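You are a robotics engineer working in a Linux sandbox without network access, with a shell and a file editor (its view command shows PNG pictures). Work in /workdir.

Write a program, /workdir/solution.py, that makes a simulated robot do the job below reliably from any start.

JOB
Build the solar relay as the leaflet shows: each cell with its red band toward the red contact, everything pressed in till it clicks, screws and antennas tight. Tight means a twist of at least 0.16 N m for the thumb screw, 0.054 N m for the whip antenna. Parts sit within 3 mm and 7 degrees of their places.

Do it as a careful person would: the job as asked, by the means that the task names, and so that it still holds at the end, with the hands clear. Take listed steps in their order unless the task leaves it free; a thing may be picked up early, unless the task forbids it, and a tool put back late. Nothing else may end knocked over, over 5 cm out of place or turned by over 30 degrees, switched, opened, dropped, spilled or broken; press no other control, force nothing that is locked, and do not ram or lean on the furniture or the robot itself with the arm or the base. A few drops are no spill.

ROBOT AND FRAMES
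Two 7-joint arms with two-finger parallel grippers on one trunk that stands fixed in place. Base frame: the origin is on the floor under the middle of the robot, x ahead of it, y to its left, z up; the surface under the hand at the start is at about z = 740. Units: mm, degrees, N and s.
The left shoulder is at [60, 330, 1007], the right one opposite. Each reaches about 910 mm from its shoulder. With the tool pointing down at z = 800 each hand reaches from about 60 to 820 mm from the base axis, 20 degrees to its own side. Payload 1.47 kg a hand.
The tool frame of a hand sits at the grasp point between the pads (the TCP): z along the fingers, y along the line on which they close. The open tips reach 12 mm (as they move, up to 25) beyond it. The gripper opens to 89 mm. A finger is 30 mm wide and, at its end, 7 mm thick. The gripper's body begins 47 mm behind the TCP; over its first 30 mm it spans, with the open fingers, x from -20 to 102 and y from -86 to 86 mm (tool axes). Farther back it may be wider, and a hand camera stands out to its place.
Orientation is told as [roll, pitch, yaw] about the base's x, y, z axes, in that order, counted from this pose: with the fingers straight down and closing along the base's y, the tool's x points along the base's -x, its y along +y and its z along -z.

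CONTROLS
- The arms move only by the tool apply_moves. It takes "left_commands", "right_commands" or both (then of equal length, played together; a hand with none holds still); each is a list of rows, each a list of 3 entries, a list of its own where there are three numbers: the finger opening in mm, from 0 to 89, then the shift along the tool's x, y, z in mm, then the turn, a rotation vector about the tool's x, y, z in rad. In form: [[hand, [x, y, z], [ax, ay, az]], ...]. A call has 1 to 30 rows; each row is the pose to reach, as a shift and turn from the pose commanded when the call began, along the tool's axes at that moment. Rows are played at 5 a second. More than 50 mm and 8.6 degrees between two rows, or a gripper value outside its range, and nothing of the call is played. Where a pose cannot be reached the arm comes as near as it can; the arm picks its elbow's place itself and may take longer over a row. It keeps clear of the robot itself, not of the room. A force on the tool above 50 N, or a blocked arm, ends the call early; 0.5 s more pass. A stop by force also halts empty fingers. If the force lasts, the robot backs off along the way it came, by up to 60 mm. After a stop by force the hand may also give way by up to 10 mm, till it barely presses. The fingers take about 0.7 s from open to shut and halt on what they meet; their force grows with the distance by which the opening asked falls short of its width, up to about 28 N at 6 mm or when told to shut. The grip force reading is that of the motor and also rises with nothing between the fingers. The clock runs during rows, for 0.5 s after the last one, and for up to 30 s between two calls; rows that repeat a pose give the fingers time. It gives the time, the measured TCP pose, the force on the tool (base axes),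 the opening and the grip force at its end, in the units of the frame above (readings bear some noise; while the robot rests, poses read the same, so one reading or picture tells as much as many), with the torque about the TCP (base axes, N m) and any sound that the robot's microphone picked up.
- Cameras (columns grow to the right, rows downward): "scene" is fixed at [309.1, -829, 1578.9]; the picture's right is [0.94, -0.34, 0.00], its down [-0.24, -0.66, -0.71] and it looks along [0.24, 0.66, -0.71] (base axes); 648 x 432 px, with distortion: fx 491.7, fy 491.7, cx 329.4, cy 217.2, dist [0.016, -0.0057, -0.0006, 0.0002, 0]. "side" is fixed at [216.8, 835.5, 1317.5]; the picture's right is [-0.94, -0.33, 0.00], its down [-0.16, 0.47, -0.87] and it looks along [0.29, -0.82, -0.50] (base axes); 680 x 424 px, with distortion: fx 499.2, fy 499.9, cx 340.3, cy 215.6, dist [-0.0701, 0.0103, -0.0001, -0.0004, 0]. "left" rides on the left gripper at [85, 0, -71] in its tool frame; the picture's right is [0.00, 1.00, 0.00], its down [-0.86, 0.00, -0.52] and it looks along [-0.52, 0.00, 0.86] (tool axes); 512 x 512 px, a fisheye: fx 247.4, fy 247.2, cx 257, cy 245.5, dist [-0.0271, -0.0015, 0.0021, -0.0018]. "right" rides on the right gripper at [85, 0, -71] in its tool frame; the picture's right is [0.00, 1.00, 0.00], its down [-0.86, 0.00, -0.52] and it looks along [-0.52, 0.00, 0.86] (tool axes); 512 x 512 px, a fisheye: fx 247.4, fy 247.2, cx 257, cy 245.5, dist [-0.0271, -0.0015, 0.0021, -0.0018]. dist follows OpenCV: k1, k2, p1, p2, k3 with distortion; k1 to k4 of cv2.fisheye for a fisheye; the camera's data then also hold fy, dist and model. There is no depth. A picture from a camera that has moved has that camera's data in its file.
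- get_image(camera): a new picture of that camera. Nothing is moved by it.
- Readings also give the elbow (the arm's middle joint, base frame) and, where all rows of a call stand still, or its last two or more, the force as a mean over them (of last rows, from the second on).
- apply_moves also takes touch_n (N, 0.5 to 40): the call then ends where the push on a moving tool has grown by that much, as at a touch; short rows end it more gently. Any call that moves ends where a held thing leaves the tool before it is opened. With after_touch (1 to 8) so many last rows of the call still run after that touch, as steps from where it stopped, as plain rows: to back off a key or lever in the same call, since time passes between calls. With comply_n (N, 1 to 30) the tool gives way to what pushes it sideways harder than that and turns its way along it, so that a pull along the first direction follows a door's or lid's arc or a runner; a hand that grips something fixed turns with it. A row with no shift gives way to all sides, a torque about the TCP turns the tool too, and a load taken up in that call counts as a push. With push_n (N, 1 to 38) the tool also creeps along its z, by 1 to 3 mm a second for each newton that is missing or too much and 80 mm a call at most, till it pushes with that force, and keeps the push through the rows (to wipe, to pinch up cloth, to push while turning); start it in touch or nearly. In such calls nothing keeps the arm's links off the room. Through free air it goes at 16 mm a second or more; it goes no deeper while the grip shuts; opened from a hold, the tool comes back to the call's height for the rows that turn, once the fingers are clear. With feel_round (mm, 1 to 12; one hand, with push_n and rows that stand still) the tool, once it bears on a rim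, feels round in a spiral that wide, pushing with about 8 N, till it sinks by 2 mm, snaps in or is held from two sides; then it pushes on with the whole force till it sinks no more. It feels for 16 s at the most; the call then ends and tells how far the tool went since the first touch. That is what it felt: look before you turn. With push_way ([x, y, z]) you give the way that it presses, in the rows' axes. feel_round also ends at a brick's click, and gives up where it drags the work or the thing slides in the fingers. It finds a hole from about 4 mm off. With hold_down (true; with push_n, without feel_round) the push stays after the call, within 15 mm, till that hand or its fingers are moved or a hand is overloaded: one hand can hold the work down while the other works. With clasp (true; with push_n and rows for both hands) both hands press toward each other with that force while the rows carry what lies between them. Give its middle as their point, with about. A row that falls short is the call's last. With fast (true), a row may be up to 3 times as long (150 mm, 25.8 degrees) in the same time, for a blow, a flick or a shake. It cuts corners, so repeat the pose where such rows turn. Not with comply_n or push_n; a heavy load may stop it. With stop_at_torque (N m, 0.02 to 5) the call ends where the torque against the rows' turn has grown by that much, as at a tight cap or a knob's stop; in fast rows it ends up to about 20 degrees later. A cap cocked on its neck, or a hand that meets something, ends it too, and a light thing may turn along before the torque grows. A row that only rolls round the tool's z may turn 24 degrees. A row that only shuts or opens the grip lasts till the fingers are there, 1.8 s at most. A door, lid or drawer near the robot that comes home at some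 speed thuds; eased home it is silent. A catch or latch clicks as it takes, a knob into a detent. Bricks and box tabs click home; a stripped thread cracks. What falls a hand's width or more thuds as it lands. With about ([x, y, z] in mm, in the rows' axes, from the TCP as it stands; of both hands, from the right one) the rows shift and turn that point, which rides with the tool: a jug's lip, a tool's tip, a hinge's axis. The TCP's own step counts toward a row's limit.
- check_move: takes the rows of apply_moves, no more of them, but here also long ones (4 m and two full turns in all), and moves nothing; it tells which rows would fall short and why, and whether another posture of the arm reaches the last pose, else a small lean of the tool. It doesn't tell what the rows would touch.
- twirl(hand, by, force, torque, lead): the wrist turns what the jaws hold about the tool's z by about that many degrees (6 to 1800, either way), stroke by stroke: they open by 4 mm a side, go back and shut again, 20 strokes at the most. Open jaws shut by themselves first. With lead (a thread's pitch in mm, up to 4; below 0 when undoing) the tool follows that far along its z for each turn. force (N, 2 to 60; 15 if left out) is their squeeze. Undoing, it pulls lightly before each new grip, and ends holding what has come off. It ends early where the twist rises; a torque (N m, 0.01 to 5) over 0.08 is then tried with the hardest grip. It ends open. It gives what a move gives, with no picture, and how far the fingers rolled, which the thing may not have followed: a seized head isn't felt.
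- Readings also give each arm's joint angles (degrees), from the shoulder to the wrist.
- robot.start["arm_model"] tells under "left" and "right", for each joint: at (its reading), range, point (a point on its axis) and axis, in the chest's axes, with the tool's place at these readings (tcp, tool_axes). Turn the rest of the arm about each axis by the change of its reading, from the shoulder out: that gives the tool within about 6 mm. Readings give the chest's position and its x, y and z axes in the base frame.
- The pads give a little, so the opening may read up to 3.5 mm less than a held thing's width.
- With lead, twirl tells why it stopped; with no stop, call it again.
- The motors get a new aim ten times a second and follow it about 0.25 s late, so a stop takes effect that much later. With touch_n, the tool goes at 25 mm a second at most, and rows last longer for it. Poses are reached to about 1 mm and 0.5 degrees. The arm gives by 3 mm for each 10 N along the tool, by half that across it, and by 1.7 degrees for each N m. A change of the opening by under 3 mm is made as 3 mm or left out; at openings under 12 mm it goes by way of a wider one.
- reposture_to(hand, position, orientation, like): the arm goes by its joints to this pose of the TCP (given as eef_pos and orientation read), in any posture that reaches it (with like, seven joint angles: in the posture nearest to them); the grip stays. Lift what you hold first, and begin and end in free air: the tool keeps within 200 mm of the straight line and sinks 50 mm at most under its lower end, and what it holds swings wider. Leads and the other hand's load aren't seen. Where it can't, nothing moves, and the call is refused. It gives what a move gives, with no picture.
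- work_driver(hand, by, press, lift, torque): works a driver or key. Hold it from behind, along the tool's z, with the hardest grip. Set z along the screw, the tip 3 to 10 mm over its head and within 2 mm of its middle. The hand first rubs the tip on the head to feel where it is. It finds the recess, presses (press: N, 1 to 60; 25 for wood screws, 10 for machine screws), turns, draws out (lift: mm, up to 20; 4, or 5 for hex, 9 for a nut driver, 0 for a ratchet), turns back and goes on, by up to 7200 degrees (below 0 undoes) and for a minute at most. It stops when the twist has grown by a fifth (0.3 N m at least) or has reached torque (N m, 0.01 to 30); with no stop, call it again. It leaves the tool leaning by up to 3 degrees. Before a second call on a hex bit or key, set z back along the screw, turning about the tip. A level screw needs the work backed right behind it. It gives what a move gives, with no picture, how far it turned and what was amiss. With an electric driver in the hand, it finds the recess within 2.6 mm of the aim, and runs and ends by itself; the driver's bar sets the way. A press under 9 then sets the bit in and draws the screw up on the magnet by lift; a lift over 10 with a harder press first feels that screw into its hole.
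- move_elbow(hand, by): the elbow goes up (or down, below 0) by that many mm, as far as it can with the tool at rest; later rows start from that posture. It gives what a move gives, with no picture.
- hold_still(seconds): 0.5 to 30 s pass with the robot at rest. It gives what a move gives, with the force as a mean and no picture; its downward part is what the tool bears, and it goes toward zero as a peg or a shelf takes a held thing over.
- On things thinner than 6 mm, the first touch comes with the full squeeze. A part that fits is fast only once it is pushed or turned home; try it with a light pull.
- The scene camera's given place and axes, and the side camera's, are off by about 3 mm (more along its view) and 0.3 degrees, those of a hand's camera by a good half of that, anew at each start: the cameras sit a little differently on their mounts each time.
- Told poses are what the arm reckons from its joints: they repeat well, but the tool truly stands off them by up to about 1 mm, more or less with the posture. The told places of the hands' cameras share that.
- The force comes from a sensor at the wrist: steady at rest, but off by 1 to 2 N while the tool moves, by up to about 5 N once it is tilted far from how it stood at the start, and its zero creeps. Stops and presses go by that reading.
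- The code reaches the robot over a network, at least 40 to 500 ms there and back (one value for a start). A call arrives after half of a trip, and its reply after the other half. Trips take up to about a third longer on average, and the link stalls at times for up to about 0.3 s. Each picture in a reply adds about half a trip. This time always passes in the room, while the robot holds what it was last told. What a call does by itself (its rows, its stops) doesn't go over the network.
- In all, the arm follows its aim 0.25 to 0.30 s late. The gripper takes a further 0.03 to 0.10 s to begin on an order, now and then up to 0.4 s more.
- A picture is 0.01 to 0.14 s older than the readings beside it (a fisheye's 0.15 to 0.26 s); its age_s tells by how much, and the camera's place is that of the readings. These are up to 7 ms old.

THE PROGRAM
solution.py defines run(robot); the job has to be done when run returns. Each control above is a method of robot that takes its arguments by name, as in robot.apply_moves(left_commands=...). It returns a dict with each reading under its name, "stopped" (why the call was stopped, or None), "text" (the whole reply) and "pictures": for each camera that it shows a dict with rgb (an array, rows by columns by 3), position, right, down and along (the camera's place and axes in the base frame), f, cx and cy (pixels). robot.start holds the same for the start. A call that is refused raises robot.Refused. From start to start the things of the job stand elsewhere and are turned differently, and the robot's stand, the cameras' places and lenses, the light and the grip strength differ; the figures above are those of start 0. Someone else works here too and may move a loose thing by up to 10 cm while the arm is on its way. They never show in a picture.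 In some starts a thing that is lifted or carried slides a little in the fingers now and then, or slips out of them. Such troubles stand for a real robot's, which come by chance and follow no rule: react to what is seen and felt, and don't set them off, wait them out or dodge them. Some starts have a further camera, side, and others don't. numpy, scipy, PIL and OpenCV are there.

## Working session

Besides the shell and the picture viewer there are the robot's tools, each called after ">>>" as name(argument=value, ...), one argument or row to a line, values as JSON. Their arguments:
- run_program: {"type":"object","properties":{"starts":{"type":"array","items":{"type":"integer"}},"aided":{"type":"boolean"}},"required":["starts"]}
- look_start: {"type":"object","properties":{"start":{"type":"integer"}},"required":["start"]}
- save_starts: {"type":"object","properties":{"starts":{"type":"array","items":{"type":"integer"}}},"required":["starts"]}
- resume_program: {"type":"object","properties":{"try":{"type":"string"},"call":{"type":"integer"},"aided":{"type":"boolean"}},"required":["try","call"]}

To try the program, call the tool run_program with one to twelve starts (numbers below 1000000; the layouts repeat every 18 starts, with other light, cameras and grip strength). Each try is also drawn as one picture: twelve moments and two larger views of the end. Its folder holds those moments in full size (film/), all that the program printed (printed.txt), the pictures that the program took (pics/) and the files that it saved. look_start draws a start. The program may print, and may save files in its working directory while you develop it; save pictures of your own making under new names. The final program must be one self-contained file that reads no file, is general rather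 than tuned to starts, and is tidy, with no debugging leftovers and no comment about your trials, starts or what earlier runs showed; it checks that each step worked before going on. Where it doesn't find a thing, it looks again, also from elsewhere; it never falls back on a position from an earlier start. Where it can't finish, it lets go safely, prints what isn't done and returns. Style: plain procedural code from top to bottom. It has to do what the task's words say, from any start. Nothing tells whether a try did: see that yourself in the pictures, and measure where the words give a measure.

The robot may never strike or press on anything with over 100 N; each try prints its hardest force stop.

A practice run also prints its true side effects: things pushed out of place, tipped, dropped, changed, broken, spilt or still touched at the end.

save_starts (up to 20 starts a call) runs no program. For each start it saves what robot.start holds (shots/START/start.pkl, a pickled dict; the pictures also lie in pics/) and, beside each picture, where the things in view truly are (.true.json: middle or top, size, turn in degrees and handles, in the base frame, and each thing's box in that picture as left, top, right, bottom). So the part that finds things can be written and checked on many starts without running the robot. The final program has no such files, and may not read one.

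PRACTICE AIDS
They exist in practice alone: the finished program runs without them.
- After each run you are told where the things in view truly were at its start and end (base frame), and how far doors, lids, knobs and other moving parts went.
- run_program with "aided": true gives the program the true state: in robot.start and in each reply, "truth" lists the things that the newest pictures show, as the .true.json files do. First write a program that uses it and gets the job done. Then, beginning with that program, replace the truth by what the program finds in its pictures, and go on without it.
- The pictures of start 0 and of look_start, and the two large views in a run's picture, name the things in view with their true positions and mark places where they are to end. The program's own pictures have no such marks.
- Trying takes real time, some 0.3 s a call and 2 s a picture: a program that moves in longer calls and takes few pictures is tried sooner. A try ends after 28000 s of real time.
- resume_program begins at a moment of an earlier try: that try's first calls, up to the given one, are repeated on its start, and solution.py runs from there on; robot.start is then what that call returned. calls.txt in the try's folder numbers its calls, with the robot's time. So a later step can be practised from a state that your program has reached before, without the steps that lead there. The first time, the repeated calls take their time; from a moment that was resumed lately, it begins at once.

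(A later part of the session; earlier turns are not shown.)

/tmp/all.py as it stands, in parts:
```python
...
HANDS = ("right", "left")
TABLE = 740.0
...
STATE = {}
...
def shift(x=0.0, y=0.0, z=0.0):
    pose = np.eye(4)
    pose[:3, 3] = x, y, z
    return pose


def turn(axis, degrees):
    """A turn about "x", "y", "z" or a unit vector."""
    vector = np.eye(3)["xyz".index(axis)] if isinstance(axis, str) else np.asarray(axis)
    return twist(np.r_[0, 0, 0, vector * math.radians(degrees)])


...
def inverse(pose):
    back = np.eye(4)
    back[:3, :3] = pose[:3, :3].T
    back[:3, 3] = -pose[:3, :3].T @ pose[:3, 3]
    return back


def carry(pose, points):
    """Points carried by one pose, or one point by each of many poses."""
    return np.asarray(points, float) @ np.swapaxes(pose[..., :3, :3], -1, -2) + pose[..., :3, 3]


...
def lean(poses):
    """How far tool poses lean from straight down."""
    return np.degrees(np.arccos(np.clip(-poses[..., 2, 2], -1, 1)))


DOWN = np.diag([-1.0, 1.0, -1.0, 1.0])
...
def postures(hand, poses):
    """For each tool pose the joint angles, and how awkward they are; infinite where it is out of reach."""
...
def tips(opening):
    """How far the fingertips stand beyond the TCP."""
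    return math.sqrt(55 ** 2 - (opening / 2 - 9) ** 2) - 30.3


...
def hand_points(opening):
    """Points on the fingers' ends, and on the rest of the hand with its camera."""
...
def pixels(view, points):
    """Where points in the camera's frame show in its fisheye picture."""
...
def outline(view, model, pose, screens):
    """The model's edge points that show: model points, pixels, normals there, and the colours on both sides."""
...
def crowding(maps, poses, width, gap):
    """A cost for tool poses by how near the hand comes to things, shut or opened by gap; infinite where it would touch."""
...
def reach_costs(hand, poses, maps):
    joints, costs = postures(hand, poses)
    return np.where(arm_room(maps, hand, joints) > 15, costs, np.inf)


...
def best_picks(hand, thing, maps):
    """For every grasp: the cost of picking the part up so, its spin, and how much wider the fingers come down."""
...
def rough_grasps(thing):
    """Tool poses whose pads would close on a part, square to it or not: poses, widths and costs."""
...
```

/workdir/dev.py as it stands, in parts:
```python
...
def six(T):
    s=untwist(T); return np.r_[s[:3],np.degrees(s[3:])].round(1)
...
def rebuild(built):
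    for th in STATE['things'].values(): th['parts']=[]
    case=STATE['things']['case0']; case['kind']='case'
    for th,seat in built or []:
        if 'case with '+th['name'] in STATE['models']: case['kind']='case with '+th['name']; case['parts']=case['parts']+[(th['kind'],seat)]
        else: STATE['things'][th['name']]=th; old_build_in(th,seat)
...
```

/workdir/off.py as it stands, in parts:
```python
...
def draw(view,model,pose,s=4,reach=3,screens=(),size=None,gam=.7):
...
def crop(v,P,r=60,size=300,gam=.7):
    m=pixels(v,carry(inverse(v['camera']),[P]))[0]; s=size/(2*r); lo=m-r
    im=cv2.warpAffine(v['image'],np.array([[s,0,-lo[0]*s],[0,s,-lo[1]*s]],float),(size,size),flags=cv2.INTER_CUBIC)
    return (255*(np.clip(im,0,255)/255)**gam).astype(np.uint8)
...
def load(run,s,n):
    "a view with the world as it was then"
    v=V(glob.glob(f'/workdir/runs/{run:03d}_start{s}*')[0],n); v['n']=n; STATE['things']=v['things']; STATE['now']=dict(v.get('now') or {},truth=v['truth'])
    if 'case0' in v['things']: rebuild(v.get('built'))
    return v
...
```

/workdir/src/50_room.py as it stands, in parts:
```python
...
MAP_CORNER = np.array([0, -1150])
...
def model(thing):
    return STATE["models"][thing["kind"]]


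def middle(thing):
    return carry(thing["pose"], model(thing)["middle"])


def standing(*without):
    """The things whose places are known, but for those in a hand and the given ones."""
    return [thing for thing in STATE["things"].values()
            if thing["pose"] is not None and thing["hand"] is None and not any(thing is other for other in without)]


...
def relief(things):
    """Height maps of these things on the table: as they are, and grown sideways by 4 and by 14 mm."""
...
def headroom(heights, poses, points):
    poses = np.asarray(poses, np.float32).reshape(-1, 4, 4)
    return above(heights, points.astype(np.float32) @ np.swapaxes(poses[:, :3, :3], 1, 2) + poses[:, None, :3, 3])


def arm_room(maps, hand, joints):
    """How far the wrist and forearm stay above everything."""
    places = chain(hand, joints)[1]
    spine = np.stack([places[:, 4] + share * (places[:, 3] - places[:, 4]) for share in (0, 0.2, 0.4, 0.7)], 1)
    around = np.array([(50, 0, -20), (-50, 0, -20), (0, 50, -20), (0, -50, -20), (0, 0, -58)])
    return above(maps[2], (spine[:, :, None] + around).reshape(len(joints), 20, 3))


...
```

>>> run_program(
  starts=[1,2,3,4],
  aided=true,
)

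```text
start 1: the program ran to its end; ended at 1604 s after 566 calls; force stops 1, the hardest at 50 N; side effects: none; picture: runs/022_start1/film.png
truly, at the start (base frame, mm): relay case middle [429.0, -157.0, 758.0], turned 22.0 degrees; drying capsule middle [668.0, -179.0, 755.0], turned -58.0 degrees; drying capsule middle [680.0, -50.0, 755.0], turned -109.0 degrees; relay lid middle [542.0, -390.0, 765.0], turned 85.0 degrees; radio module middle [427.0, 123.0, 749.0], turned -127.0 degrees; position module middle [365.0, 22.0, 749.0], turned -108.0 degrees; charger module middle [557.0, 254.0, 750.0], turned -91.0 degrees; sensor module middle [509.0, 232.0, 750.0], turned 172.0 degrees; lithium cell middle [742.0, 230.0, 749.0], turned -176.0 degrees; lithium cell middle [722.0, 7.0, 749.0], turned -84.0 degrees; fuse middle [589.0, -245.0, 743.0], turned 134.0 degrees; cell keeper middle [428.0, -13.0, 746.0], turned 111.0 degrees; cell keeper middle [631.0, -89.0, 746.0], turned 91.0 degrees; thumb screw middle [617.0, -625.0, 751.0], turned -98.0 degrees; thumb screw middle [697.0, -119.0, 751.0], turned 63.0 degrees; vent cap middle [654.0, -570.0, 749.0], turned 159.0 degrees
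truly, at the end (base frame, mm): relay case middle [422.0, -157.0, 758.0], turned 22.0 degrees; drying capsule middle [395.0, -121.0, 759.0], turned -138.0 degrees; drying capsule middle [428.0, -202.0, 759.0], turned 131.0 degrees; relay lid middle [422.0, -157.0, 785.0], turned 22.0 degrees; radio module middle [432.0, -125.0, 758.0], turned 22.0 degrees; position module middle [473.0, -108.0, 758.0], turned 22.0 degrees; charger module middle [452.0, -173.0, 758.0], turned 22.0 degrees; sensor module middle [493.0, -156.0, 759.0], turned 22.0 degrees; lithium cell middle [359.0, -183.0, 757.0], turned 22.0 degrees; lithium cell middle [394.0, -169.0, 757.0], turned 22.0 degrees; fuse middle [395.0, -220.0, 762.0], turned 22.0 degrees; cell keeper middle [385.0, -196.0, 773.0], turned 23.0 degrees; cell keeper middle [368.0, -155.0, 773.0], turned 23.0 degrees; thumb screw middle [525.0, -137.0, 779.0], turned 20.0 degrees; thumb screw middle [334.0, -215.0, 779.0], turned -10.0 degrees; vent cap middle [405.0, -116.0, 800.0], turned -102.0 degrees

start 2: the program ran to its end; ended at 1536 s after 653 calls; force stops 0; side effects: none; picture: runs/022_start2/film.png
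truly, at the start (base frame, mm): relay case middle [627.0, -243.0, 758.0], turned 89.0 degrees; drying capsule middle [753.0, -187.0, 755.0], turned -87.0 degrees; drying capsule middle [537.0, -305.0, 755.0], turned -24.0 degrees; relay lid middle [378.0, -448.0, 765.0], turned 78.0 degrees; radio module middle [613.0, 161.0, 749.0], turned -124.0 degrees; position module middle [502.0, -403.0, 749.0], turned -154.0 degrees; charger module middle [754.0, 82.0, 750.0], turned -174.0 degrees; sensor module middle [489.0, -175.0, 750.0], turned 68.0 degrees; lithium cell middle [626.0, 106.0, 749.0], turned 108.0 degrees; lithium cell middle [463.0, 127.0, 749.0], turned -39.0 degrees; fuse middle [544.0, -44.0, 749.0], turned 16.0 degrees; cell keeper middle [402.0, 32.0, 746.0], turned -149.0 degrees; cell keeper middle [386.0, 124.0, 746.0], turned 155.0 degrees; thumb screw middle [867.0, -601.0, 751.0], turned 44.0 degrees; thumb screw middle [747.0, -499.0, 751.0], turned -62.0 degrees; vent cap middle [548.0, -550.0, 749.0], turned 12.0 degrees
truly, at the end (base frame, mm): relay case middle [620.0, -247.0, 758.0], turned 87.0 degrees; drying capsule middle [575.0, -256.0, 759.0], turned -21.0 degrees; drying capsule middle [663.0, -259.0, 759.0], turned -60.0 degrees; relay lid middle [620.0, -247.0, 785.0], turned 88.0 degrees; radio module middle [595.0, -224.0, 758.0], turned 87.0 degrees; position module middle [597.0, -180.0, 758.0], turned 87.0 degrees; charger module middle [647.0, -226.0, 758.0], turned 87.0 degrees; sensor module middle [649.0, -182.0, 758.0], turned 87.0 degrees; lithium cell middle [617.0, -315.0, 757.0], turned 88.0 degrees; lithium cell middle [618.0, -277.0, 757.0], turned 87.0 degrees; fuse middle [666.0, -298.0, 762.0], turned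 88.0 degrees; cell keeper middle [640.0, -297.0, 773.0], turned 88.0 degrees; cell keeper middle [596.0, -295.0, 773.0], turned -93.0 degrees; thumb screw middle [635.0, -351.0, 779.0], turned 62.0 degrees; thumb screw middle [644.0, -145.0, 779.0], turned 51.0 degrees; vent cap middle [575.0, -245.0, 800.0], turned 87.0 degrees

start 3: the program ran to its end; ended at 241 s after 105 calls; force stops 0; side effects: none; picture: runs/022_start3/film.png
truly, at the start (base frame, mm): relay case middle [448.0, -171.0, 758.0], turned 84.0 degrees; drying capsule middle [653.0, -59.0, 755.0], turned -178.0 degrees; drying capsule middle [436.0, 120.0, 755.0], turned 21.0 degrees; relay lid middle [546.0, -462.0, 765.0], turned -101.0 degrees; radio module middle [704.0, -25.0, 749.0], turned 41.0 degrees; position module middle [371.0, 57.0, 749.0], turned 86.0 degrees; charger module middle [667.0, -134.0, 750.0], turned 59.0 degrees; sensor module middle [862.0, 117.0, 750.0], turned -52.0 degrees; lithium cell middle [599.0, 261.0, 749.0], turned -98.0 degrees; lithium cell middle [683.0, 330.0, 749.0], turned -114.0 degrees; fuse middle [434.0, -10.0, 743.0], turned -180.0 degrees; cell keeper middle [720.0, 210.0, 746.0], turned 129.0 degrees; cell keeper middle [730.0, 24.0, 746.0], turned 4.0 degrees; thumb screw middle [609.0, -112.0, 751.0], turned -111.0 degrees; thumb screw middle [572.0, -179.0, 751.0], turned -20.0 degrees; vent cap middle [728.0, -529.0, 749.0], turned 51.0 degrees
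truly, at the end (base frame, mm): relay case middle [446.0, -172.0, 758.0], turned 84.0 degrees; drying capsule middle [653.0, -59.0, 755.0], turned -178.0 degrees; drying capsule middle [436.0, 120.0, 755.0], turned 21.0 degrees; relay lid middle [546.0, -462.0, 765.0], turned -101.0 degrees; radio module middle [423.0, -147.0, 758.0], turned 84.0 degrees; position module middle [427.0, -103.0, 758.0], turned 84.0 degrees; charger module middle [475.0, -153.0, 758.0], turned 84.0 degrees; sensor module middle [862.0, 117.0, 750.0], turned -52.0 degrees; lithium cell middle [599.0, 261.0, 749.0], turned -98.0 degrees; lithium cell middle [683.0, 330.0, 749.0], turned -114.0 degrees; fuse middle [434.0, -10.0, 743.0], turned -180.0 degrees; cell keeper middle [720.0, 210.0, 746.0], turned 129.0 degrees; cell keeper middle [730.0, 24.0, 746.0], turned 4.0 degrees; thumb screw middle [609.0, -112.0, 751.0], turned -111.0 degrees; thumb screw middle [572.0, -179.0, 751.0], turned -20.0 degrees; vent cap middle [728.0, -529.0, 749.0], turned 51.0 degrees

start 4: the program ran to its end; ended at 1139 s after 618 calls; force stops 0; side effects: none; picture: runs/022_start4/film.png
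truly, at the start (base frame, mm): relay case middle [479.0, -176.0, 758.0], turned -42.0 degrees; drying capsule middle [767.0, 258.0, 755.0], turned 39.0 degrees; drying capsule middle [404.0, -24.0, 755.0], turned 135.0 degrees; relay lid middle [582.0, -427.0, 765.0], turned -90.0 degrees; radio module middle [577.0, 8.0, 755.0], turned -9.0 degrees; position module middle [782.0, 136.0, 749.0], turned 147.0 degrees; charger module middle [692.0, 211.0, 750.0], turned -56.0 degrees; sensor module middle [477.0, 331.0, 750.0], turned -38.0 degrees; lithium cell middle [713.0, -159.0, 749.0], turned 161.0 degrees; lithium cell middle [700.0, 124.0, 749.0], turned -35.0 degrees; fuse middle [639.0, 251.0, 743.0], turned -13.0 degrees; cell keeper middle [600.0, 222.0, 746.0], turned -84.0 degrees; cell keeper middle [391.0, 150.0, 746.0], turned -81.0 degrees; thumb screw middle [712.0, -321.0, 751.0], turned 12.0 degrees; thumb screw middle [459.0, -350.0, 751.0], turned 22.0 degrees; vent cap middle [889.0, -557.0, 749.0], turned 109.0 degrees
truly, at the end (base frame, mm): relay case middle [477.0, -174.0, 758.0], turned -43.0 degrees; drying capsule middle [499.0, -134.0, 759.0], turned 64.0 degrees; drying capsule middle [439.0, -199.0, 759.0], turned 140.0 degrees; relay lid middle [477.0, -174.0, 785.0], turned -43.0 degrees; radio module middle [511.0, -170.0, 758.0], turned -43.0 degrees; position module middle [543.0, -199.0, 758.0], turned -43.0 degrees; charger module middle [475.0, -208.0, 758.0], turned -43.0 degrees; sensor module middle [508.0, -238.0, 758.0], turned -43.0 degrees; lithium cell middle [427.0, -128.0, 757.0], turned -43.0 degrees; lithium cell middle [455.0, -154.0, 757.0], turned -43.0 degrees; fuse middle [408.0, -176.0, 762.0],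 turned 138.0 degrees; cell keeper middle [456.0, -125.0, 773.0], turned 137.0 degrees; cell keeper middle [426.0, -157.0, 773.0], turned 138.0 degrees; thumb screw middle [387.0, -119.0, 779.0], turned -136.0 degrees; thumb screw middle [375.0, 24.0, 766.0], turned -105.0 degrees; vent cap middle [889.0, -557.0, 749.0], turned 109.0 degrees
```

```bash
cd /workdir; cat > sumr.sh <<'EOF'
#!/bin/bash
# sumr.sh RUN : troubles of each start
for d in /workdir/runs/$1_start*; do echo "== $(basename $d)"; grep -v '^$' $d/printed.txt | awk '/^[a-z]+[0-9] (left|right)/{cur=$1; if ($0 ~ /STOP|ROUGH/) print "  plan:",$0} /Trouble|FAILED|ALL DONE|^END|Error|REFUSED|passed its limit|Not done|is built/{print "  [" cur "]",$0} /fingers rolled/{r=r " " $5} END{print "  rolled",r}' | cut -c1-${2:-150} | uniq -c | sed 's/^ *1 //' ; done
EOF
chmod +x sumr.sh; ./sumr.sh 022
```

```text
== 022_start1
  [radio0] Trouble: the fingers missed the radio
  [sensor0]      >> apply_moves heard: snap stopped in row 5 (left hand): the force on the tool passed its limit at 50 N 
  [screw0]      REFUSED reposture_to {'hand': 'right', 'position': '[400 -20.5 820.3]', 'orientation': '[0 45.2 -90]', 'like': '[31 8.4 0 141.4 86.4 3
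  [screw0]      REFUSED reposture_to {'hand': 'right', 'position': '[400 -20.5 865.3]', 'orientation': '[0 45.2 -90]', 'like': '[30.7 0.9 0 142.6 78.2
  [screw0]      REFUSED reposture_to {'hand': 'right', 'position': '[400 -20.5 930.3]', 'orientation': '[0 45.2 -90]', 'like': '[29.7 -8.5 0 142.3 66.
  [antenna1] ALL DONE
  [antenna1] END t 1604.2 cpu 217.816048197
  rolled  1080.0 1080.0 40.0 1080.0 900.0 182.0 1058.0 1038.0
== 022_start2
  plan: charger0 left cost 5.5 lean 10 w 16 at [752.8 80.9 749.8] STOP t 155.6 call 76 cpu 92
  plan: fuse0 right cost 1.4 lean 0 w 28 at [543.1 -44.4 747.2] ROUGH t 274.1 call 142 cpu 110
  [fuse0] Trouble: the fingers met something on their way to the fuse
  plan: fuse0 right cost 19.2 lean 20 w 19 at [543.9 -43.8 747.2] STOP t 294.1 call 153 cpu 111
  [fuse0] Trouble: the fingers met something on their way to the fuse
  plan: fuse0 right cost 19.1 lean 16 w 19 at [543.8 -43.5 747.8] STOP t 307.3 call 162 cpu 113
  plan: fuse0 right cost 1.8 lean 0 w 28 at [542.7 -43.8 747.2] ROUGH t 316.0 call 167 cpu 114
  [fuse0] Trouble: the fingers met something on their way to the fuse
  plan: fuse0 right cost 1.3 lean 0 w 28 at [542.9 -44 747.2] ROUGH t 335.9 call 178 cpu 116
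  plan: screw0 right cost 15.8 lean 41 w 5 at [866.7 -601.2 751.4] STOP t 723.9 call 410 cpu 191
  plan: screw1 right cost 0.6 lean 0 w 14 at [747.1 -499 752.3] ROUGH t 961.3 call 476 cpu 201
  plan: screw1 right cost -0.2 lean 0 w 24 at [746.9 -498.9 752.6] ROUGH t 971.8 call 481 cpu 205
  plan: screw1 right cost 11.7 lean 4 w 5 at [746.6 -498.5 752.7] STOP t 981.8 call 487 cpu 208
  [antenna1] ALL DONE
  [antenna1] END t 1536.3 cpu 240.471048366
  rolled  1090.0 1029.0 1080.0 1070.0 10.0 1056.0 1050.0
== 022_start3
      7   [charger0] Trouble: no hand can get at the sensor0
  [charger0] FAILED sensor
  [charger0] END t 241.1 cpu 114.504362746
  rolled 
== 022_start4
  plan: position0 left cost 5.5 lean 10 w 17 at [781.3 136.6 749.3] STOP t 104.4 call 51 cpu 88
  [screw0] Trouble: the screw0 is not where it was
  [screw1]      REFUSED reposture_to {'hand': 'right', 'position': '[576.8 -293.4 906.1]', 'orientation': '[0.3 -0.5 -42.5]', 'like': '[4.1 12.2 0 112
  [screw1]      REFUSED reposture_to {'hand': 'right', 'position': '[576.8 -293.4 951.1]', 'orientation': '[0.3 -0.5 -42.5]', 'like': '[4.1 9.5 0 108.
  [screw1]      REFUSED reposture_to {'hand': 'right', 'position': '[576.8 -293.4 1016.1]', 'orientation': '[0.3 -0.5 -42.5]', 'like': '[4.1 7.3 0 100
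  [screw1]      REFUSED reposture_to {'hand': 'right', 'position': '[517 -297.6 1036.1]', 'orientation': '[0.3 -0.5 -42.5]', 'like': '[4.1 -4.6 0 110.
  [screw1]      REFUSED reposture_to {'hand': 'right', 'position': '[439.2 -303.2 1036.1]', 'orientation': '[0.3 -0.5 -42.5]', 'like': '[4.2 -19.7 0 1
  [screw1]      REFUSED reposture_to {'hand': 'right', 'position': '[439.2 -303.2 1096.1]', 'orientation': '[0.3 -0.5 -42.5]', 'like': '[4.2 -19.3 0 1
  [screw1] Trouble: there is no clear way
  [screw1]      REFUSED reposture_to {'hand': 'right', 'position': '[576.3 -292.9 905.5]', 'orientation': '[0.3 0 -42.5]', 'like': '[4 12.4 0 112.1 0.
  [screw1]      REFUSED reposture_to {'hand': 'right', 'position': '[576.3 -292.9 950.5]', 'orientation': '[0.3 0 -42.5]', 'like': '[4 9.7 0 107.9 0.2
  [screw1]      REFUSED reposture_to {'hand': 'right', 'position': '[576.3 -292.9 1015.5]', 'orientation': '[0.3 0 -42.5]', 'like': '[4 7.5 0 99.9 0.2
  [screw1]      REFUSED reposture_to {'hand': 'right', 'position': '[516.5 -297.2 1035.5]', 'orientation': '[0.3 0 -42.5]', 'like': '[4 -4.4 0 110.6 0
  [screw1]      REFUSED reposture_to {'hand': 'right', 'position': '[439.1 -302.8 1035.5]', 'orientation': '[0.3 0 -42.5]', 'like': '[4 -19.4 0 125.2 
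  [screw1]      REFUSED reposture_to {'hand': 'right', 'position': '[439.1 -302.8 1095.5]', 'orientation': '[0.3 0 -42.5]', 'like': '[4 -19 0 115.1 0.
  [screw1] Trouble: there is no clear way
  [screw1]      REFUSED reposture_to {'hand': 'left', 'position': '[411 19.1 852.8]', 'orientation': '[0 69.9 60]', 'like': '[14.5 27.6 0 119.3 66.3 8
  [screw1]      REFUSED reposture_to {'hand': 'left', 'position': '[381.1 45.6 897.8]', 'orientation': '[0 69.9 60]', 'like': '[11.7 16.5 0 127.6 63.8
  [screw1]      REFUSED reposture_to {'hand': 'left', 'position': '[411 19.1 962.8]', 'orientation': '[0 69.9 60]', 'like': '[13.6 14 0 119.6 64.5 87.
  [screw1]      REFUSED reposture_to {'hand': 'left', 'position': '[366.1 58.9 982.8]', 'orientation': '[0 69.9 60]', 'like': '[9.4 3.3 0 129.8 61.6 9
  [screw1]      REFUSED reposture_to {'hand': 'left', 'position': '[344.7 77.9 982.8]', 'orientation': '[0 69.9 60]', 'like': '[7 -0.9 0 134.5 59.9 91
  [screw1]      REFUSED reposture_to {'hand': 'left', 'position': '[344.7 77.9 1042.8]', 'orientation': '[0 69.9 60]', 'like': '[6.2 -6.7 0 131.3 59.9
  [screw1] Trouble: there is no clear way
  [screw1]      REFUSED reposture_to {'hand': 'left', 'position': '[410.9 18.8 853.3]', 'orientation': '[0 70 60]', 'like': '[14.5 27.6 0 119.3 66.3 8
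  [screw1]      REFUSED reposture_to {'hand': 'left', 'position': '[410.9 18.8 898.3]', 'orientation': '[0 70 60]', 'like': '[14.2 21.5 0 120.1 65.5 8
  [screw1]      REFUSED reposture_to {'hand': 'left', 'position': '[410.9 18.8 963.3]', 'orientation': '[0 70 60]', 'like': '[13.7 14 0 119.6 64.5 87.
  [screw1]      REFUSED reposture_to {'hand': 'left', 'position': '[366 58.6 983.3]', 'orientation': '[0 70 60]', 'like': '[9.4 3.2 0 129.8 61.6 90.5 
  [screw1]      REFUSED reposture_to {'hand': 'left', 'position': '[344.5 77.7 983.3]', 'orientation': '[0 70 60]', 'like': '[7 -0.9 0 134.5 60 91.7 -
  [screw1]      REFUSED reposture_to {'hand': 'left', 'position': '[344.5 77.7 1043.3]', 'orientation': '[0 70 60]', 'like': '[6.2 -6.8 0 131.3 60 96.
  [screw1] Trouble: there is no clear way
  [screw1]      REFUSED reposture_to {'hand': 'left', 'position': '[410.7 18.5 853.3]', 'orientation': '[0 70 60]', 'like': '[14.6 27.6 0 119.3 66.4 8
  [screw1]      REFUSED reposture_to {'hand': 'left', 'position': '[410.7 18.5 898.3]', 'orientation': '[0 70 60]', 'like': '[14.2 21.6 0 120.1 65.5 8
  [screw1]      REFUSED reposture_to {'hand': 'left', 'position': '[410.7 18.5 963.3]', 'orientation': '[0 70 60]', 'like': '[13.7 14 0 119.6 64.6 87.
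  [screw1]      REFUSED reposture_to {'hand': 'left', 'position': '[365.9 58.4 983.3]', 'orientation': '[0 70 60]', 'like': '[9.4 3.2 0 129.8 61.7 90.
  [screw1]      REFUSED reposture_to {'hand': 'left', 'position': '[344.3 77.5 983.3]', 'orientation': '[0 70 60]', 'like': '[7.1 -0.9 0 134.6 60 91.7
  [screw1]      REFUSED reposture_to {'hand': 'left', 'position': '[344.3 77.5 1043.3]', 'orientation': '[0 70 60]', 'like': '[6.2 -6.8 0 131.3 60 96.
  [screw1] Trouble: there is no clear way
  [screw1]      REFUSED reposture_to {'hand': 'left', 'position': '[410.9 18.9 852.9]', 'orientation': '[0 69.9 60]', 'like': '[14.6 27.6 0 119.3 66.3
  [screw1]      REFUSED reposture_to {'hand': 'left', 'position': '[410.9 18.9 897.9]', 'orientation': '[0 69.9 60]', 'like': '[14.2 21.5 0 120.1 65.4
  [screw1]      REFUSED reposture_to {'hand': 'left', 'position': '[410.9 18.9 962.9]', 'orientation': '[0 69.9 60]', 'like': '[13.7 14 0 119.6 64.4 8
  [screw1]      REFUSED reposture_to {'hand': 'left', 'position': '[366 58.7 982.9]', 'orientation': '[0 69.9 60]', 'like': '[9.4 3.2 0 129.8 61.5 90.
  [screw1]      REFUSED reposture_to {'hand': 'left', 'position': '[344.5 77.7 982.9]', 'orientation': '[0 69.9 60]', 'like': '[7.1 -1 0 134.5 59.9 91
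  [screw1]      REFUSED reposture_to {'hand': 'left', 'position': '[344.5 77.7 1042.9]', 'orientation': '[0 69.9 60]', 'like': '[6.2 -6.8 0 131.3 59.9
  [screw1] Trouble: there is no clear way
  [screw1]      REFUSED reposture_to {'hand': 'left', 'position': '[410.7 18.5 853.6]', 'orientation': '[0 69.9 60]', 'like': '[14.6 27.5 0 119.3 66.4
  [screw1]      REFUSED reposture_to {'hand': 'left', 'position': '[410.7 18.5 898.6]', 'orientation': '[0 69.9 60]', 'like': '[14.3 21.4 0 120.2 65.5
  [screw1]      REFUSED reposture_to {'hand': 'left', 'position': '[410.7 18.5 963.6]', 'orientation': '[0 69.9 60]', 'like': '[13.7 13.9 0 119.6 64.5
  [screw1]      REFUSED reposture_to {'hand': 'left', 'position': '[365.8 58.3 983.6]', 'orientation': '[0 69.9 60]', 'like': '[9.5 3.1 0 129.8 61.6 9
  [screw1]      REFUSED reposture_to {'hand': 'left', 'position': '[344.3 77.4 983.6]', 'orientation': '[0 69.9 60]', 'like': '[7.1 -1 0 134.6 59.9 91
  [screw1]      REFUSED reposture_to {'hand': 'left', 'position': '[344.3 77.4 1043.6]', 'orientation': '[0 69.9 60]', 'like': '[6.3 -6.9 0 131.3 60 9
  [screw1] Trouble: there is no clear way
  [screw1] FAILED screw
  [screw1] END t 1139.3 cpu 260.224491812
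  rolled  1090.0 1080.0 10.0
```

View /workdir/runs/022_start2/film.png

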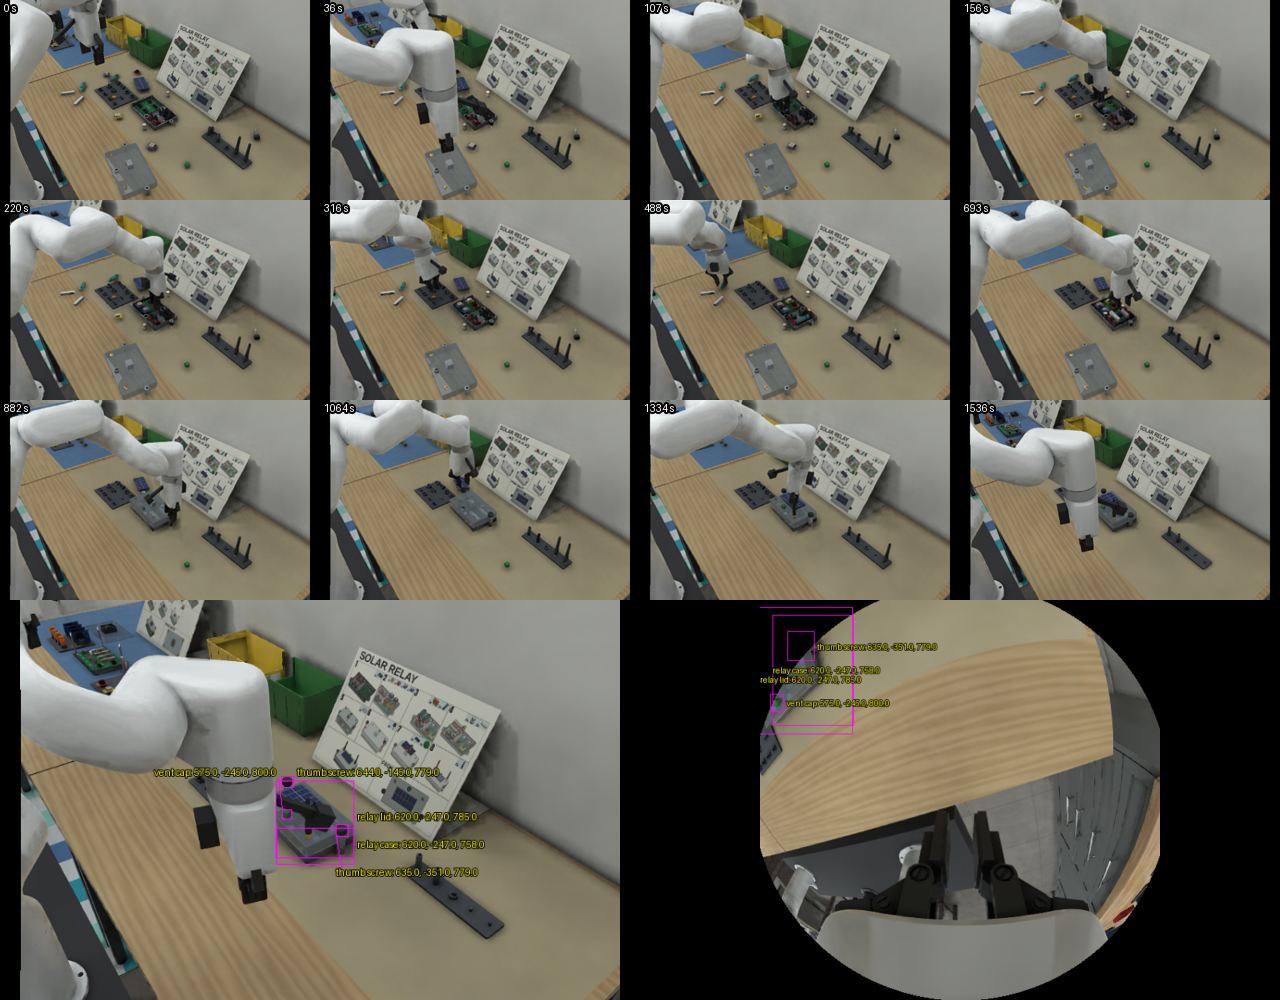

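```bash
cd /workdir && grep -v '^$' runs/022_start4/printed.txt | awk '/^screw1/{p=1} p' | grep -v REFUSED | head -12 | cut -c1-170;  grep REFUSED runs/022_start4/printed.txt | sed -n '1p;13p' | cut -c30-; grep REFUSED runs/022_start1/printed.txt | sed -n '1p' | cut -c30-; grep -h REFUSED runs/01[5-8]*/printed.txt | awk 'NR%8==1' | cut -c30-330 | head -5; python - <<'EOF'
import pickle
d=pickle.load(open('/workdir/runs/022_start4/view050.pkl','rb'))
print(d['extra']['arms']['right']['range'].T)
EOF
```

```text
screw1 left cost 5.8 lean 15 w 5 at [458.9 -349.5 751.5] PASS t 836.2 call 406 cpu 194
   search #90 screw1 1.21 [0 -0.5 -0.9 -0.1 0.1 -0.6] up [0 1 0] ERR [0 0 -0.4] 0 tilt 90
   shut [0.3 -0.1 -0.4] F [0.1 0 0.2] open 4.5 t 850.5
   pass #92 [1.1 0.1 -1.4 0 0 0] ERR [0.1 -0.2 1.7] 45 tilt 45
   shut [0 -0.6 1] F [-0.2 -0.5 0.2] open 22.5 t 868.6
Trouble: there is no clear way
   touch [-0.6 -0.4 5.7] F [-0.3 0 -0.1] open 22.5 t 882.7
   search #94 screw1 1.08 [368 -1.4 752.3] up [0 1 0] ERR [0 0.6 0.3] 90 tilt 90
screw1 left cost 4.1 lean 0 w 5 at [368 -1.4 751.4] PASS t 892.8 call 444 cpu 199
   search #96 screw1 1.32 [0.3 -0.7 -0.6 0 0 0.3] up [0 1 0] ERR [0.3 -0.1 -1.2] 90 tilt 90
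   shut [0 0.5 -0.6] F [-0.1 0.1 0.2] open 4.5 t 906.5
   pass #98 [1.5 0.4 0.3 0 0 0] ERR [-0.9 0 0.4] 45 tilt 45
and': 'right', 'position': '[576.8 -293.4 906.1]', 'orientation': '[0.3 -0.5 -42.5]', 'like': '[4.1 12.2 0 112.3 -0.2 54.9 -133.3]'} from [386.1 -24.2 859.7] [0 -45.3 60] [39.7 -3.2 5.4 146.8 126 13.4 42.8]
and': 'left', 'position': '[411 19.1 852.8]', 'orientation': '[0 69.9 60]', 'like': '[14.5 27.6 0 119.3 66.3 81.4 -147.8]'} from [408 14 853.2] [0.1 -40.5 -69.1] [38.2 1.4 4.1 143.3 96.4 17 62.2]
and': 'right', 'position': '[400 -20.5 820.3]', 'orientation': '[0 45.2 -90]', 'like': '[31 8.4 0 141.4 86.4 37.6 -135]'} from [700.6 -113 795.4] [-0.2 0.3 63.1] [20.2 52.6 -2.3 67 1.6 60.6 134.9]
and': 'right', 'position': '[400 -21.0 841.1]', 'orientation': '[0 44.9 -90]', 'like': '[31.1 4.7 0 142.1 82.1 37.6 -129.8]'} from [700.1 -111.6 815.5] [-2.2 2.0 62.7] [22.0 51.0 -3.7 66.5 -0.1 62.6 137.0] [329.9 539.9 1000] [0 -0.2 -160] [-36.7 -26.0 -0.9 136.3 -0.5 69.9 -17.4]
[[-175. -116. -175.   -3. -175.  -95. -175.]
 [ 175.  118.  175.  181.  175.  178.  175.]]
```

```bash
cd /workdir && export OMP_NUM_THREADS=1; cat >> off.py <<'EOF'
def world(run,s,tag):
    "the state at a checkpoint"
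    f=sorted(glob.glob(f'/workdir/runs/{run:03d}_start{s}/check_*_{tag}.pkl'))[0]; STATE.update(pickle.load(open(f,'rb'))); rebuild(STATE.get('built')); return f
def mapview(c,r=150,size=500):
    m=relief(standing())[0]; i,j=(np.array(c[:2])-MAP_CORNER).astype(int); p=m[max(i-r,0):i+r,j-r:j+r][::-1,::-1]
    return cv2.resize(cv2.applyColorMap(np.clip(22*np.sqrt(p-TABLE),0,255).astype(np.uint8),cv2.COLORMAP_TURBO)[:,:,::-1],(size,size),interpolation=cv2.INTER_NEAREST)
def show(ims,n=None):
    n=n or len(ims); ims=list(ims)+[ims[0]*0]*(-len(ims)%n); cv2.imwrite('/workdir/x.png',np.vstack([np.hstack(ims[i:i+n]) for i in range(0,len(ims),n)])[:,:,::-1])
EOF
cat > t10.py <<'EOF'
exec(open('off.py').read())
vs=[load(22,3,k) for k in range(3,13)]
world(22,3,'step3'); th=STATE['things']['sensor0']; P=middle(th); print(P,{k:six(t['pose']) for k,t in STATE['things'].items() if k in('leaflet0','bin0')})
vs=sorted(vs,key=lambda v:np.linalg.norm(v['camera'][:3,3]-P))
show([crop(v,P,90,400) for v in vs[:2]]+[mapview(P,150,400)])
EOF
python t10.py
```

```text
[862.91252616 117.54758682 749.70131562] {'bin0': array([910.6, 291.2, 740. ,   0. ,   0. ,   2.1]), 'leaflet0': array([ 790.3, -195.3,  740. ,    0. ,    0. ,   -1.6])}
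```

View /workdir/x.png

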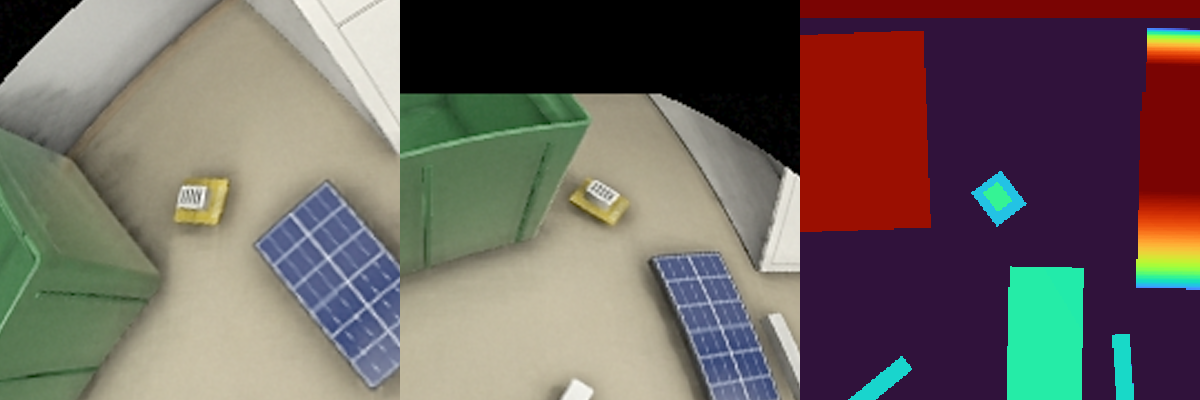

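```bash
cd /workdir && export OMP_NUM_THREADS=1; cat > t10.py <<'EOF'
exec(open('off.py').read())
world(22,3,'step3'); th=STATE['things']['sensor0']; maps=relief(standing(th))
for h in HANDS: print(h,np.isfinite(best_picks(h,th,maps)[0]).sum())
poses,widths,costs=rough_grasps(th); print(len(poses))
cr=np.zeros(len(poses))
for w in np.unique(widths): cr[widths==w]=crowding(maps,poses[widths==w],w,7)
ok=np.isfinite(cr); print('free',ok.sum())
import collections
def key(p): return (round(math.degrees(math.atan2(p[1,2],p[0,2]))/15)*15 if lean(p)>12 else 999, round(lean(p)/6)*6)
print(sorted(collections.Counter(key(p) for p in poses[ok]).items()))
for h in HANDS:
    j,c=postures(h,poses); r=arm_room(maps,h,j); print(h,'reach',np.isfinite(c).sum(),'both',(np.isfinite(c)&ok).sum(),r[np.isfinite(c)&ok].round())
    print(sorted(collections.Counter(key(p) for p in poses[np.isfinite(c)]).items()))
EOF
python t10.py
```

```text
right 0
left 0
1944
free 5
[((30, 30), 1), ((30, 42), 2), ((45, 30), 2)]
right reach 0 both 0 []
[]
left reach 317 both 0 []
[((-60, 42), 11), ((-60, 54), 30), ((-60, 66), 31), ((-45, 30), 8), ((-45, 42), 26), ((-45, 54), 30), ((-45, 66), 42), ((-30, 30), 9), ((-30, 42), 9), ((-30, 54), 3), ((-30, 66), 3), ((-15, 30), 18), ((-15, 42), 18), ((0, 30), 12), ((0, 42), 9), ((0, 54), 9), ((0, 66), 6), ((15, 30), 2), ((30, 54), 22), ((30, 66), 19)]
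```

```bash
cd /workdir && export OMP_NUM_THREADS=1; cat > t10.py <<'EOF'
exec(open('off.py').read())
world(22,3,'step3'); th=STATE['things']['sensor0']; maps=relief(standing(th))
A=list(itertools.product(range(0,360,10),range(0,75,8),range(-40,41,10)))
poses=np.array([shift(*middle(th)+[0,0,4])@turn('z',y)@turn('y',p)@turn('x',r)@DOWN@shift(z=-tips(26)) for y,p,r in A]); A=np.array(A)
room=headroom(maps[1],poses,hand_points(30)[1]); ok=room>4; print(len(poses),ok.sum())
for h in HANDS:
    c=reach_costs(h,poses[ok],maps); g=np.isfinite(c); print(h,g.sum(),A[ok][g].tolist()[:40])
v=load(22,3,9)
for k in range(3,13):
    v=load(22,3,k)
    if np.linalg.norm(v['camera'][:2,3]-[850,200])<330: print(k); show([draw(v,STATE['models']['bin'],STATE['things']['bin0']['pose'] if 'bin0' in STATE['things'] else pickle.load(open('runs/022_start3/view020.pkl','rb'))['things']['bin0']['pose'],size=500)])
EOF
python t10.py
```

```text
3240 79
right 0 []
left 41 [[160, 32, -30], [170, 48, -20], [180, 40, -20], [180, 40, -10], [180, 48, -20], [180, 48, -10], [180, 48, 0], [180, 56, 0], [190, 40, -10], [190, 40, 0], [190, 48, -10], [190, 48, 0], [190, 48, 10], [190, 56, 0], [190, 56, 10], [200, 32, 10], [200, 40, 0], [200, 40, 10], [200, 40, 20], [200, 48, 0], [200, 48, 10], [200, 48, 20], [200, 56, 0], [200, 56, 10], [210, 32, 10], [210, 40, 10], [210, 40, 20], [210, 48, 0], [210, 48, 10], [210, 48, 20], [220, 40, 10], [220, 40, 20], [220, 48, 10], [220, 48, 20], [220, 48, 30], [230, 40, 20], [230, 48, 20], [230, 48, 30], [240, 40, 20], [240, 40, 30]]
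10
11
```

View /workdir/x.png

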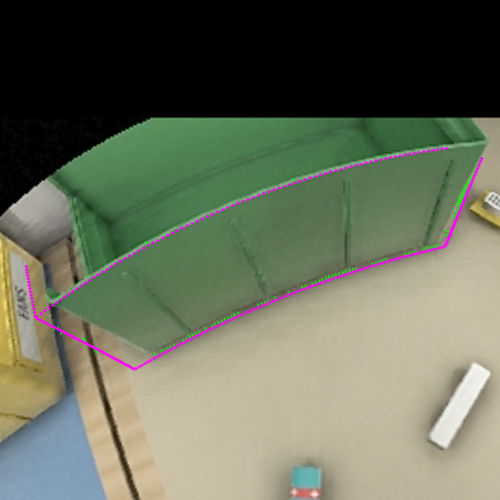

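```bash
cd /workdir && export OMP_NUM_THREADS=1; grep -v '^$' runs/022_start2/printed.txt | awk '/^fuse0/{p=1} /^cell0/{exit} p' | cut -c1-170 | head -34; grep -v '^$' runs/022_start2/printed.txt | awk '/^screw1/{p=1} /over lean/{if(p)exit} p' | cut -c1-170;  grep -v '^$' runs/022_start1/printed.txt | awk '/^radio0/{p=1} /Trouble/{if(p)exit} p' | cut -c1-170; grep -v '^$' runs/022_start1/printed.txt | awk '/^sensor0/{p=1} /seen/{if(p)exit} p' | cut -c1-170
```

```text
fuse0 right cost 1.4 lean 0 w 28 at [543.1 -44.4 747.2] ROUGH t 274.1 call 142 cpu 110
   search #37 fuse0 1.94 [0.8 0.6 2.6 -0.1 0 -0.3] up [0 1 0] ERR [-0.1 0.2 0.8] 1 tilt 90
   shut [0.4 0.2 29.6] F [-0.2 -0.2 -0.2] open 34.5 t 292.7
Trouble: the fingers met something on their way to the fuse
fuse0 right cost 19.2 lean 20 w 19 at [543.9 -43.8 747.2] STOP t 294.1 call 153 cpu 111
   search #39 fuse0 2.08 [-0.1 0.3 3.6 3.2 2.8 -0.9] up [0 -1 -0.1] ERR [-0.2 0.5 1.8] 4 tilt 90
   shut [0 -0.3 29.7] F [-0.1 0.4 -0.2] open 24.4 t 305.8
Trouble: the fingers met something on their way to the fuse
fuse0 right cost 19.1 lean 16 w 19 at [543.8 -43.5 747.8] STOP t 307.3 call 162 cpu 113
   search #41 fuse0 1.92 [-1 -0.3 0.7 -3.1 -2.7 0] up [0 1 0] ERR [-0.3 0.2 -0.5] 0 tilt 90
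fuse0 right cost 1.8 lean 0 w 28 at [542.7 -43.8 747.2] ROUGH t 316.0 call 167 cpu 114
   search #43 fuse0 1.98 [0.2 -0.1 2 -0.1 0 -0.9] up [0 1 0] ERR [-0.1 0 0.2] 1 tilt 90
   shut [-0.8 -0.6 30.7] F [-0.1 0 -0.1] open 34.5 t 334.4
Trouble: the fingers met something on their way to the fuse
fuse0 right cost 1.3 lean 0 w 28 at [542.9 -44 747.2] ROUGH t 335.9 call 178 cpu 116
   search #45 fuse0 1.89 [-0.4 -0.1 1.4 0.1 0.1 1.7] up [0 1 0] ERR [-0.5 0 -0.4] 1 tilt 90
   shut [0.8 0.6 1.5] F [0.2 -0.6 3.5] open 26.4 t 351.4
   touch [0.7 1 3.4] F [0.1 0.1 0.1] open 26.4 t 359.2
   search #47 fuse0 1.71 [391 -93.6 742.6] up [0 1 0] ERR [0 0.4 -0.4] 1 tilt 90
fuse0 left cost 8.4 lean 0 w 19 at [391 -93.6 743] PASS t 366.2 call 199 cpu 120
   search #49 fuse0 1.81 [-1 -0.7 -1.1 0 0 -0.4] up [0 1 0] ERR [-1 -0.3 -1.1] 1 tilt 90
   shut [-0.1 0.2 0] F [-0.3 0.6 0] open 18.8 t 387.3
   pass #51 [-1.5 0.2 -1.8 0 0 0] ERR [-1.2 2.9 -0.6] 45 tilt 45
   shut [0.6 0.6 0.8] F [0 -0.1 0.8] open 18.8 t 404.9
   hold #52 [0 0 -0.3 0 0 0] ERR [-2 -0.1 -2.1] 1 tilt 1
   case #52 [0 0.1 -0.3 0 0.1 0] ERR [-0.2 0.4 -0.6] 1 tilt 0
   hold #53 [0 0 -0.1 0 0 0] ERR [-1.2 0.3 -1] 1 tilt 1
   case #53 [-0.1 0 0.2 0.3 0 0] ERR [0 0.3 -0.4] 0 tilt 0
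   over lean 0 [-0.2 0.3 9.2] F [0.8 0.9 -0.8] open 18.8 t 421.7
   touch [-0.1 0.2 5.7] F [-0.1 -0.1 0.1] open 18.8 t 423.0
   press 11  [-0.8 -0.1 3.9] F [2.1 0.3 10.5] open 18.8 t 425.1
   press 19  [-1 -0.1 1.6] F [0 -0.4 20] open 18.8 t 427.2
     >> apply_moves heard: snap
   press 26  [-2.6 0 -3.8] F [3.3 0.1 25.1] open 18.8 t 429.3
screw1 right cost 0.6 lean 0 w 14 at [747.1 -499 752.3] ROUGH t 961.3 call 476 cpu 201
   search #103 screw1 1.11 [-0.2 0.1 -0.2 3.3 -4.8 -5.1] up [0.7 0.6 0.4] ERR [-0.1 0.1 1.1] 24 tilt 68
screw1 right cost -0.2 lean 0 w 24 at [746.9 -498.9 752.6] ROUGH t 971.8 call 481 cpu 205
   search #105 screw1 1.02 [-0.3 0.4 -1.4 2.7 -5 -1.8] up [-0.6 -0.7 0.4] ERR [-0.4 0.5 0.2] 24 tilt 68
screw1 right cost 11.7 lean 4 w 5 at [746.6 -498.5 752.7] STOP t 981.8 call 487 cpu 208
   search #107 screw1 1.20 [0.4 -0.5 -1.7 -1.2 -2.1 -0.9] up [0.2 0.9 0.4] ERR [-0.1 0 -0.1] 22 tilt 68
   shut [0.1 -0.1 -0.5] F [0.2 0.2 -0.1] open 4.9 t 996.5
   hold #108 [-0.8 0 2.2 0 0 0] ERR [-0.9 -0.3 -1.7] 100 tilt 91
   touch [0.4 0.1 2.4] F [0.2 -0.1 0.9] open 4.9 t 1006.4
screw1 left cost 4.4 lean 0 w 5 at [375 -35 751.4] PASS t 1008.8 call 504 cpu 210
   search #110 screw1 1.28 [3.9 -0.4 -1.1 0 0 0] up [0 1 0] ERR [-0.1 -1.4 -0.7] 90 tilt 90
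   shut [0.3 -0.2 0.3] F [0.3 -0.6 0.3] open 4.9 t 1024.7
   pass #112 [-0.5 -0.2 0.3 0 0 0] ERR [-0.5 1 0.5] 46 tilt 45
   shut [0.1 -0.4 0] F [-0.4 -0.2 -0.1] open 22.9 t 1040.2
   hold #113 [0 0 0.9 0 0 0] ERR [-0.3 0.6 -1.1] 1 tilt 1
   case #113 [-0.3 -1 0.5 0 0 -0.4] ERR [0.9 0.2 0.5] 1 tilt 0
   hold #114 [0 0 -0.1 0 0 0] ERR [0.7 0.4 -0.7] 1 tilt 1
   case #114 [-0.3 -0.1 -0.5 -0.1 0.1 -0.1] ERR [0.9 -0.1 0] 1 tilt 0
radio0 right cost 0.8 lean 0 w 16 at [427.1 121.9 749.3]  t 52.5 call 26 cpu 73
   search #14 radio0 0.63 [-0.3 0.7 0.2 0.2 0 0.8] up [0 0 1] ERR [-12.2 53.6 0.5] 12 tilt 0
   shut [-0.3 -1 29.9] F [0 0 -0.1] open 28.0 t 105.8
sensor0 left cost 0.5 lean 0 w 14 at [510 231 749.8]  t 273.5 call 125 cpu 100
   search #35 sensor0 1.79 [-0.4 0.7 1.3 0 0 -0.2] up [0 0 1] ERR [0.6 -0.3 1.1] 0 tilt 0
   shut [0.4 -0.8 0.1] F [-0.4 0.1 0.9] open 14.0 t 297.6
   hold #36 [0 0 -0.4 0 0 0] ERR [-0.6 -2.2 0] 0 tilt 0
   case #36 [-0.8 -0.4 0.1 0.1 -0.1 -0.2] ERR [-0.5 -2 1] 0 tilt 0
   hold #37 [0 0 -0.1 0 0 0] ERR [-0.6 -2.4 0.9] 0 tilt 0
   case #37 [0.1 -0.1 0.3 -0.3 -0.1 0] ERR [-0.4 -2 1.3] 0 tilt 0
   over lean 0 [-1 -0.3 10.5] F [-0.6 -0.2 0] open 14.0 t 312.9
   touch [0.2 0.2 7.1] F [1.1 0 0.1] open 14.0 t 314.6
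   press 11  [0 0.7 5.3] F [1 0.1 11.8] open 14.0 t 317.0
   press 18  [-0.5 1.2 4.5] F [0 -0.4 19.9] open 14.0 t 319.4
   press 25  [-0.5 1.3 2.9] F [-0.2 -0.3 27.1] open 14.0 t 321.7
     >> apply_moves heard: snap stopped in row 5 (left hand): the force on the tool passed its limit at 50 N 
   press 33  [-0.7 1.7 -1.1] F [1.2 -0.5 -0.2] open 14.0 t 323.7
```

```bash
cd /workdir && export OMP_NUM_THREADS=1; cat > t10.py <<'EOF'
exec(open('off.py').read())
vs=[load(22,2,k) for k in (36,37,38,40,42,44)]
th=STATE['things']['fuse0']; tray=STATE['things']['tray0']; P=np.array([544,-44,749.]); print(six(tray['pose']),carry(inverse(tray['pose']),P))
def over(v):
    im=crop(v,P,80,420); f=outline(v,model(tray),tray['pose'],[]); m=pixels(v,carry(inverse(v['camera']),[P]))[0]
    for p in f['places']: cv2.circle(im,tuple((((p-m+80)*420/160)*16).astype(int)),12,(255,0,255),-1,cv2.LINE_AA,4)
    return im
show([crop(v,P,80,420,.5) for v in vs[::2]]+[over(v) for v in vs[::2]],3)
EOF
python t10.py
```

```text
[ 5.667e+02 -2.240e+01  7.384e+02  4.000e-01  8.000e-01 -1.000e-01] [-22.85048971 -21.52141227  10.425974  ]
```

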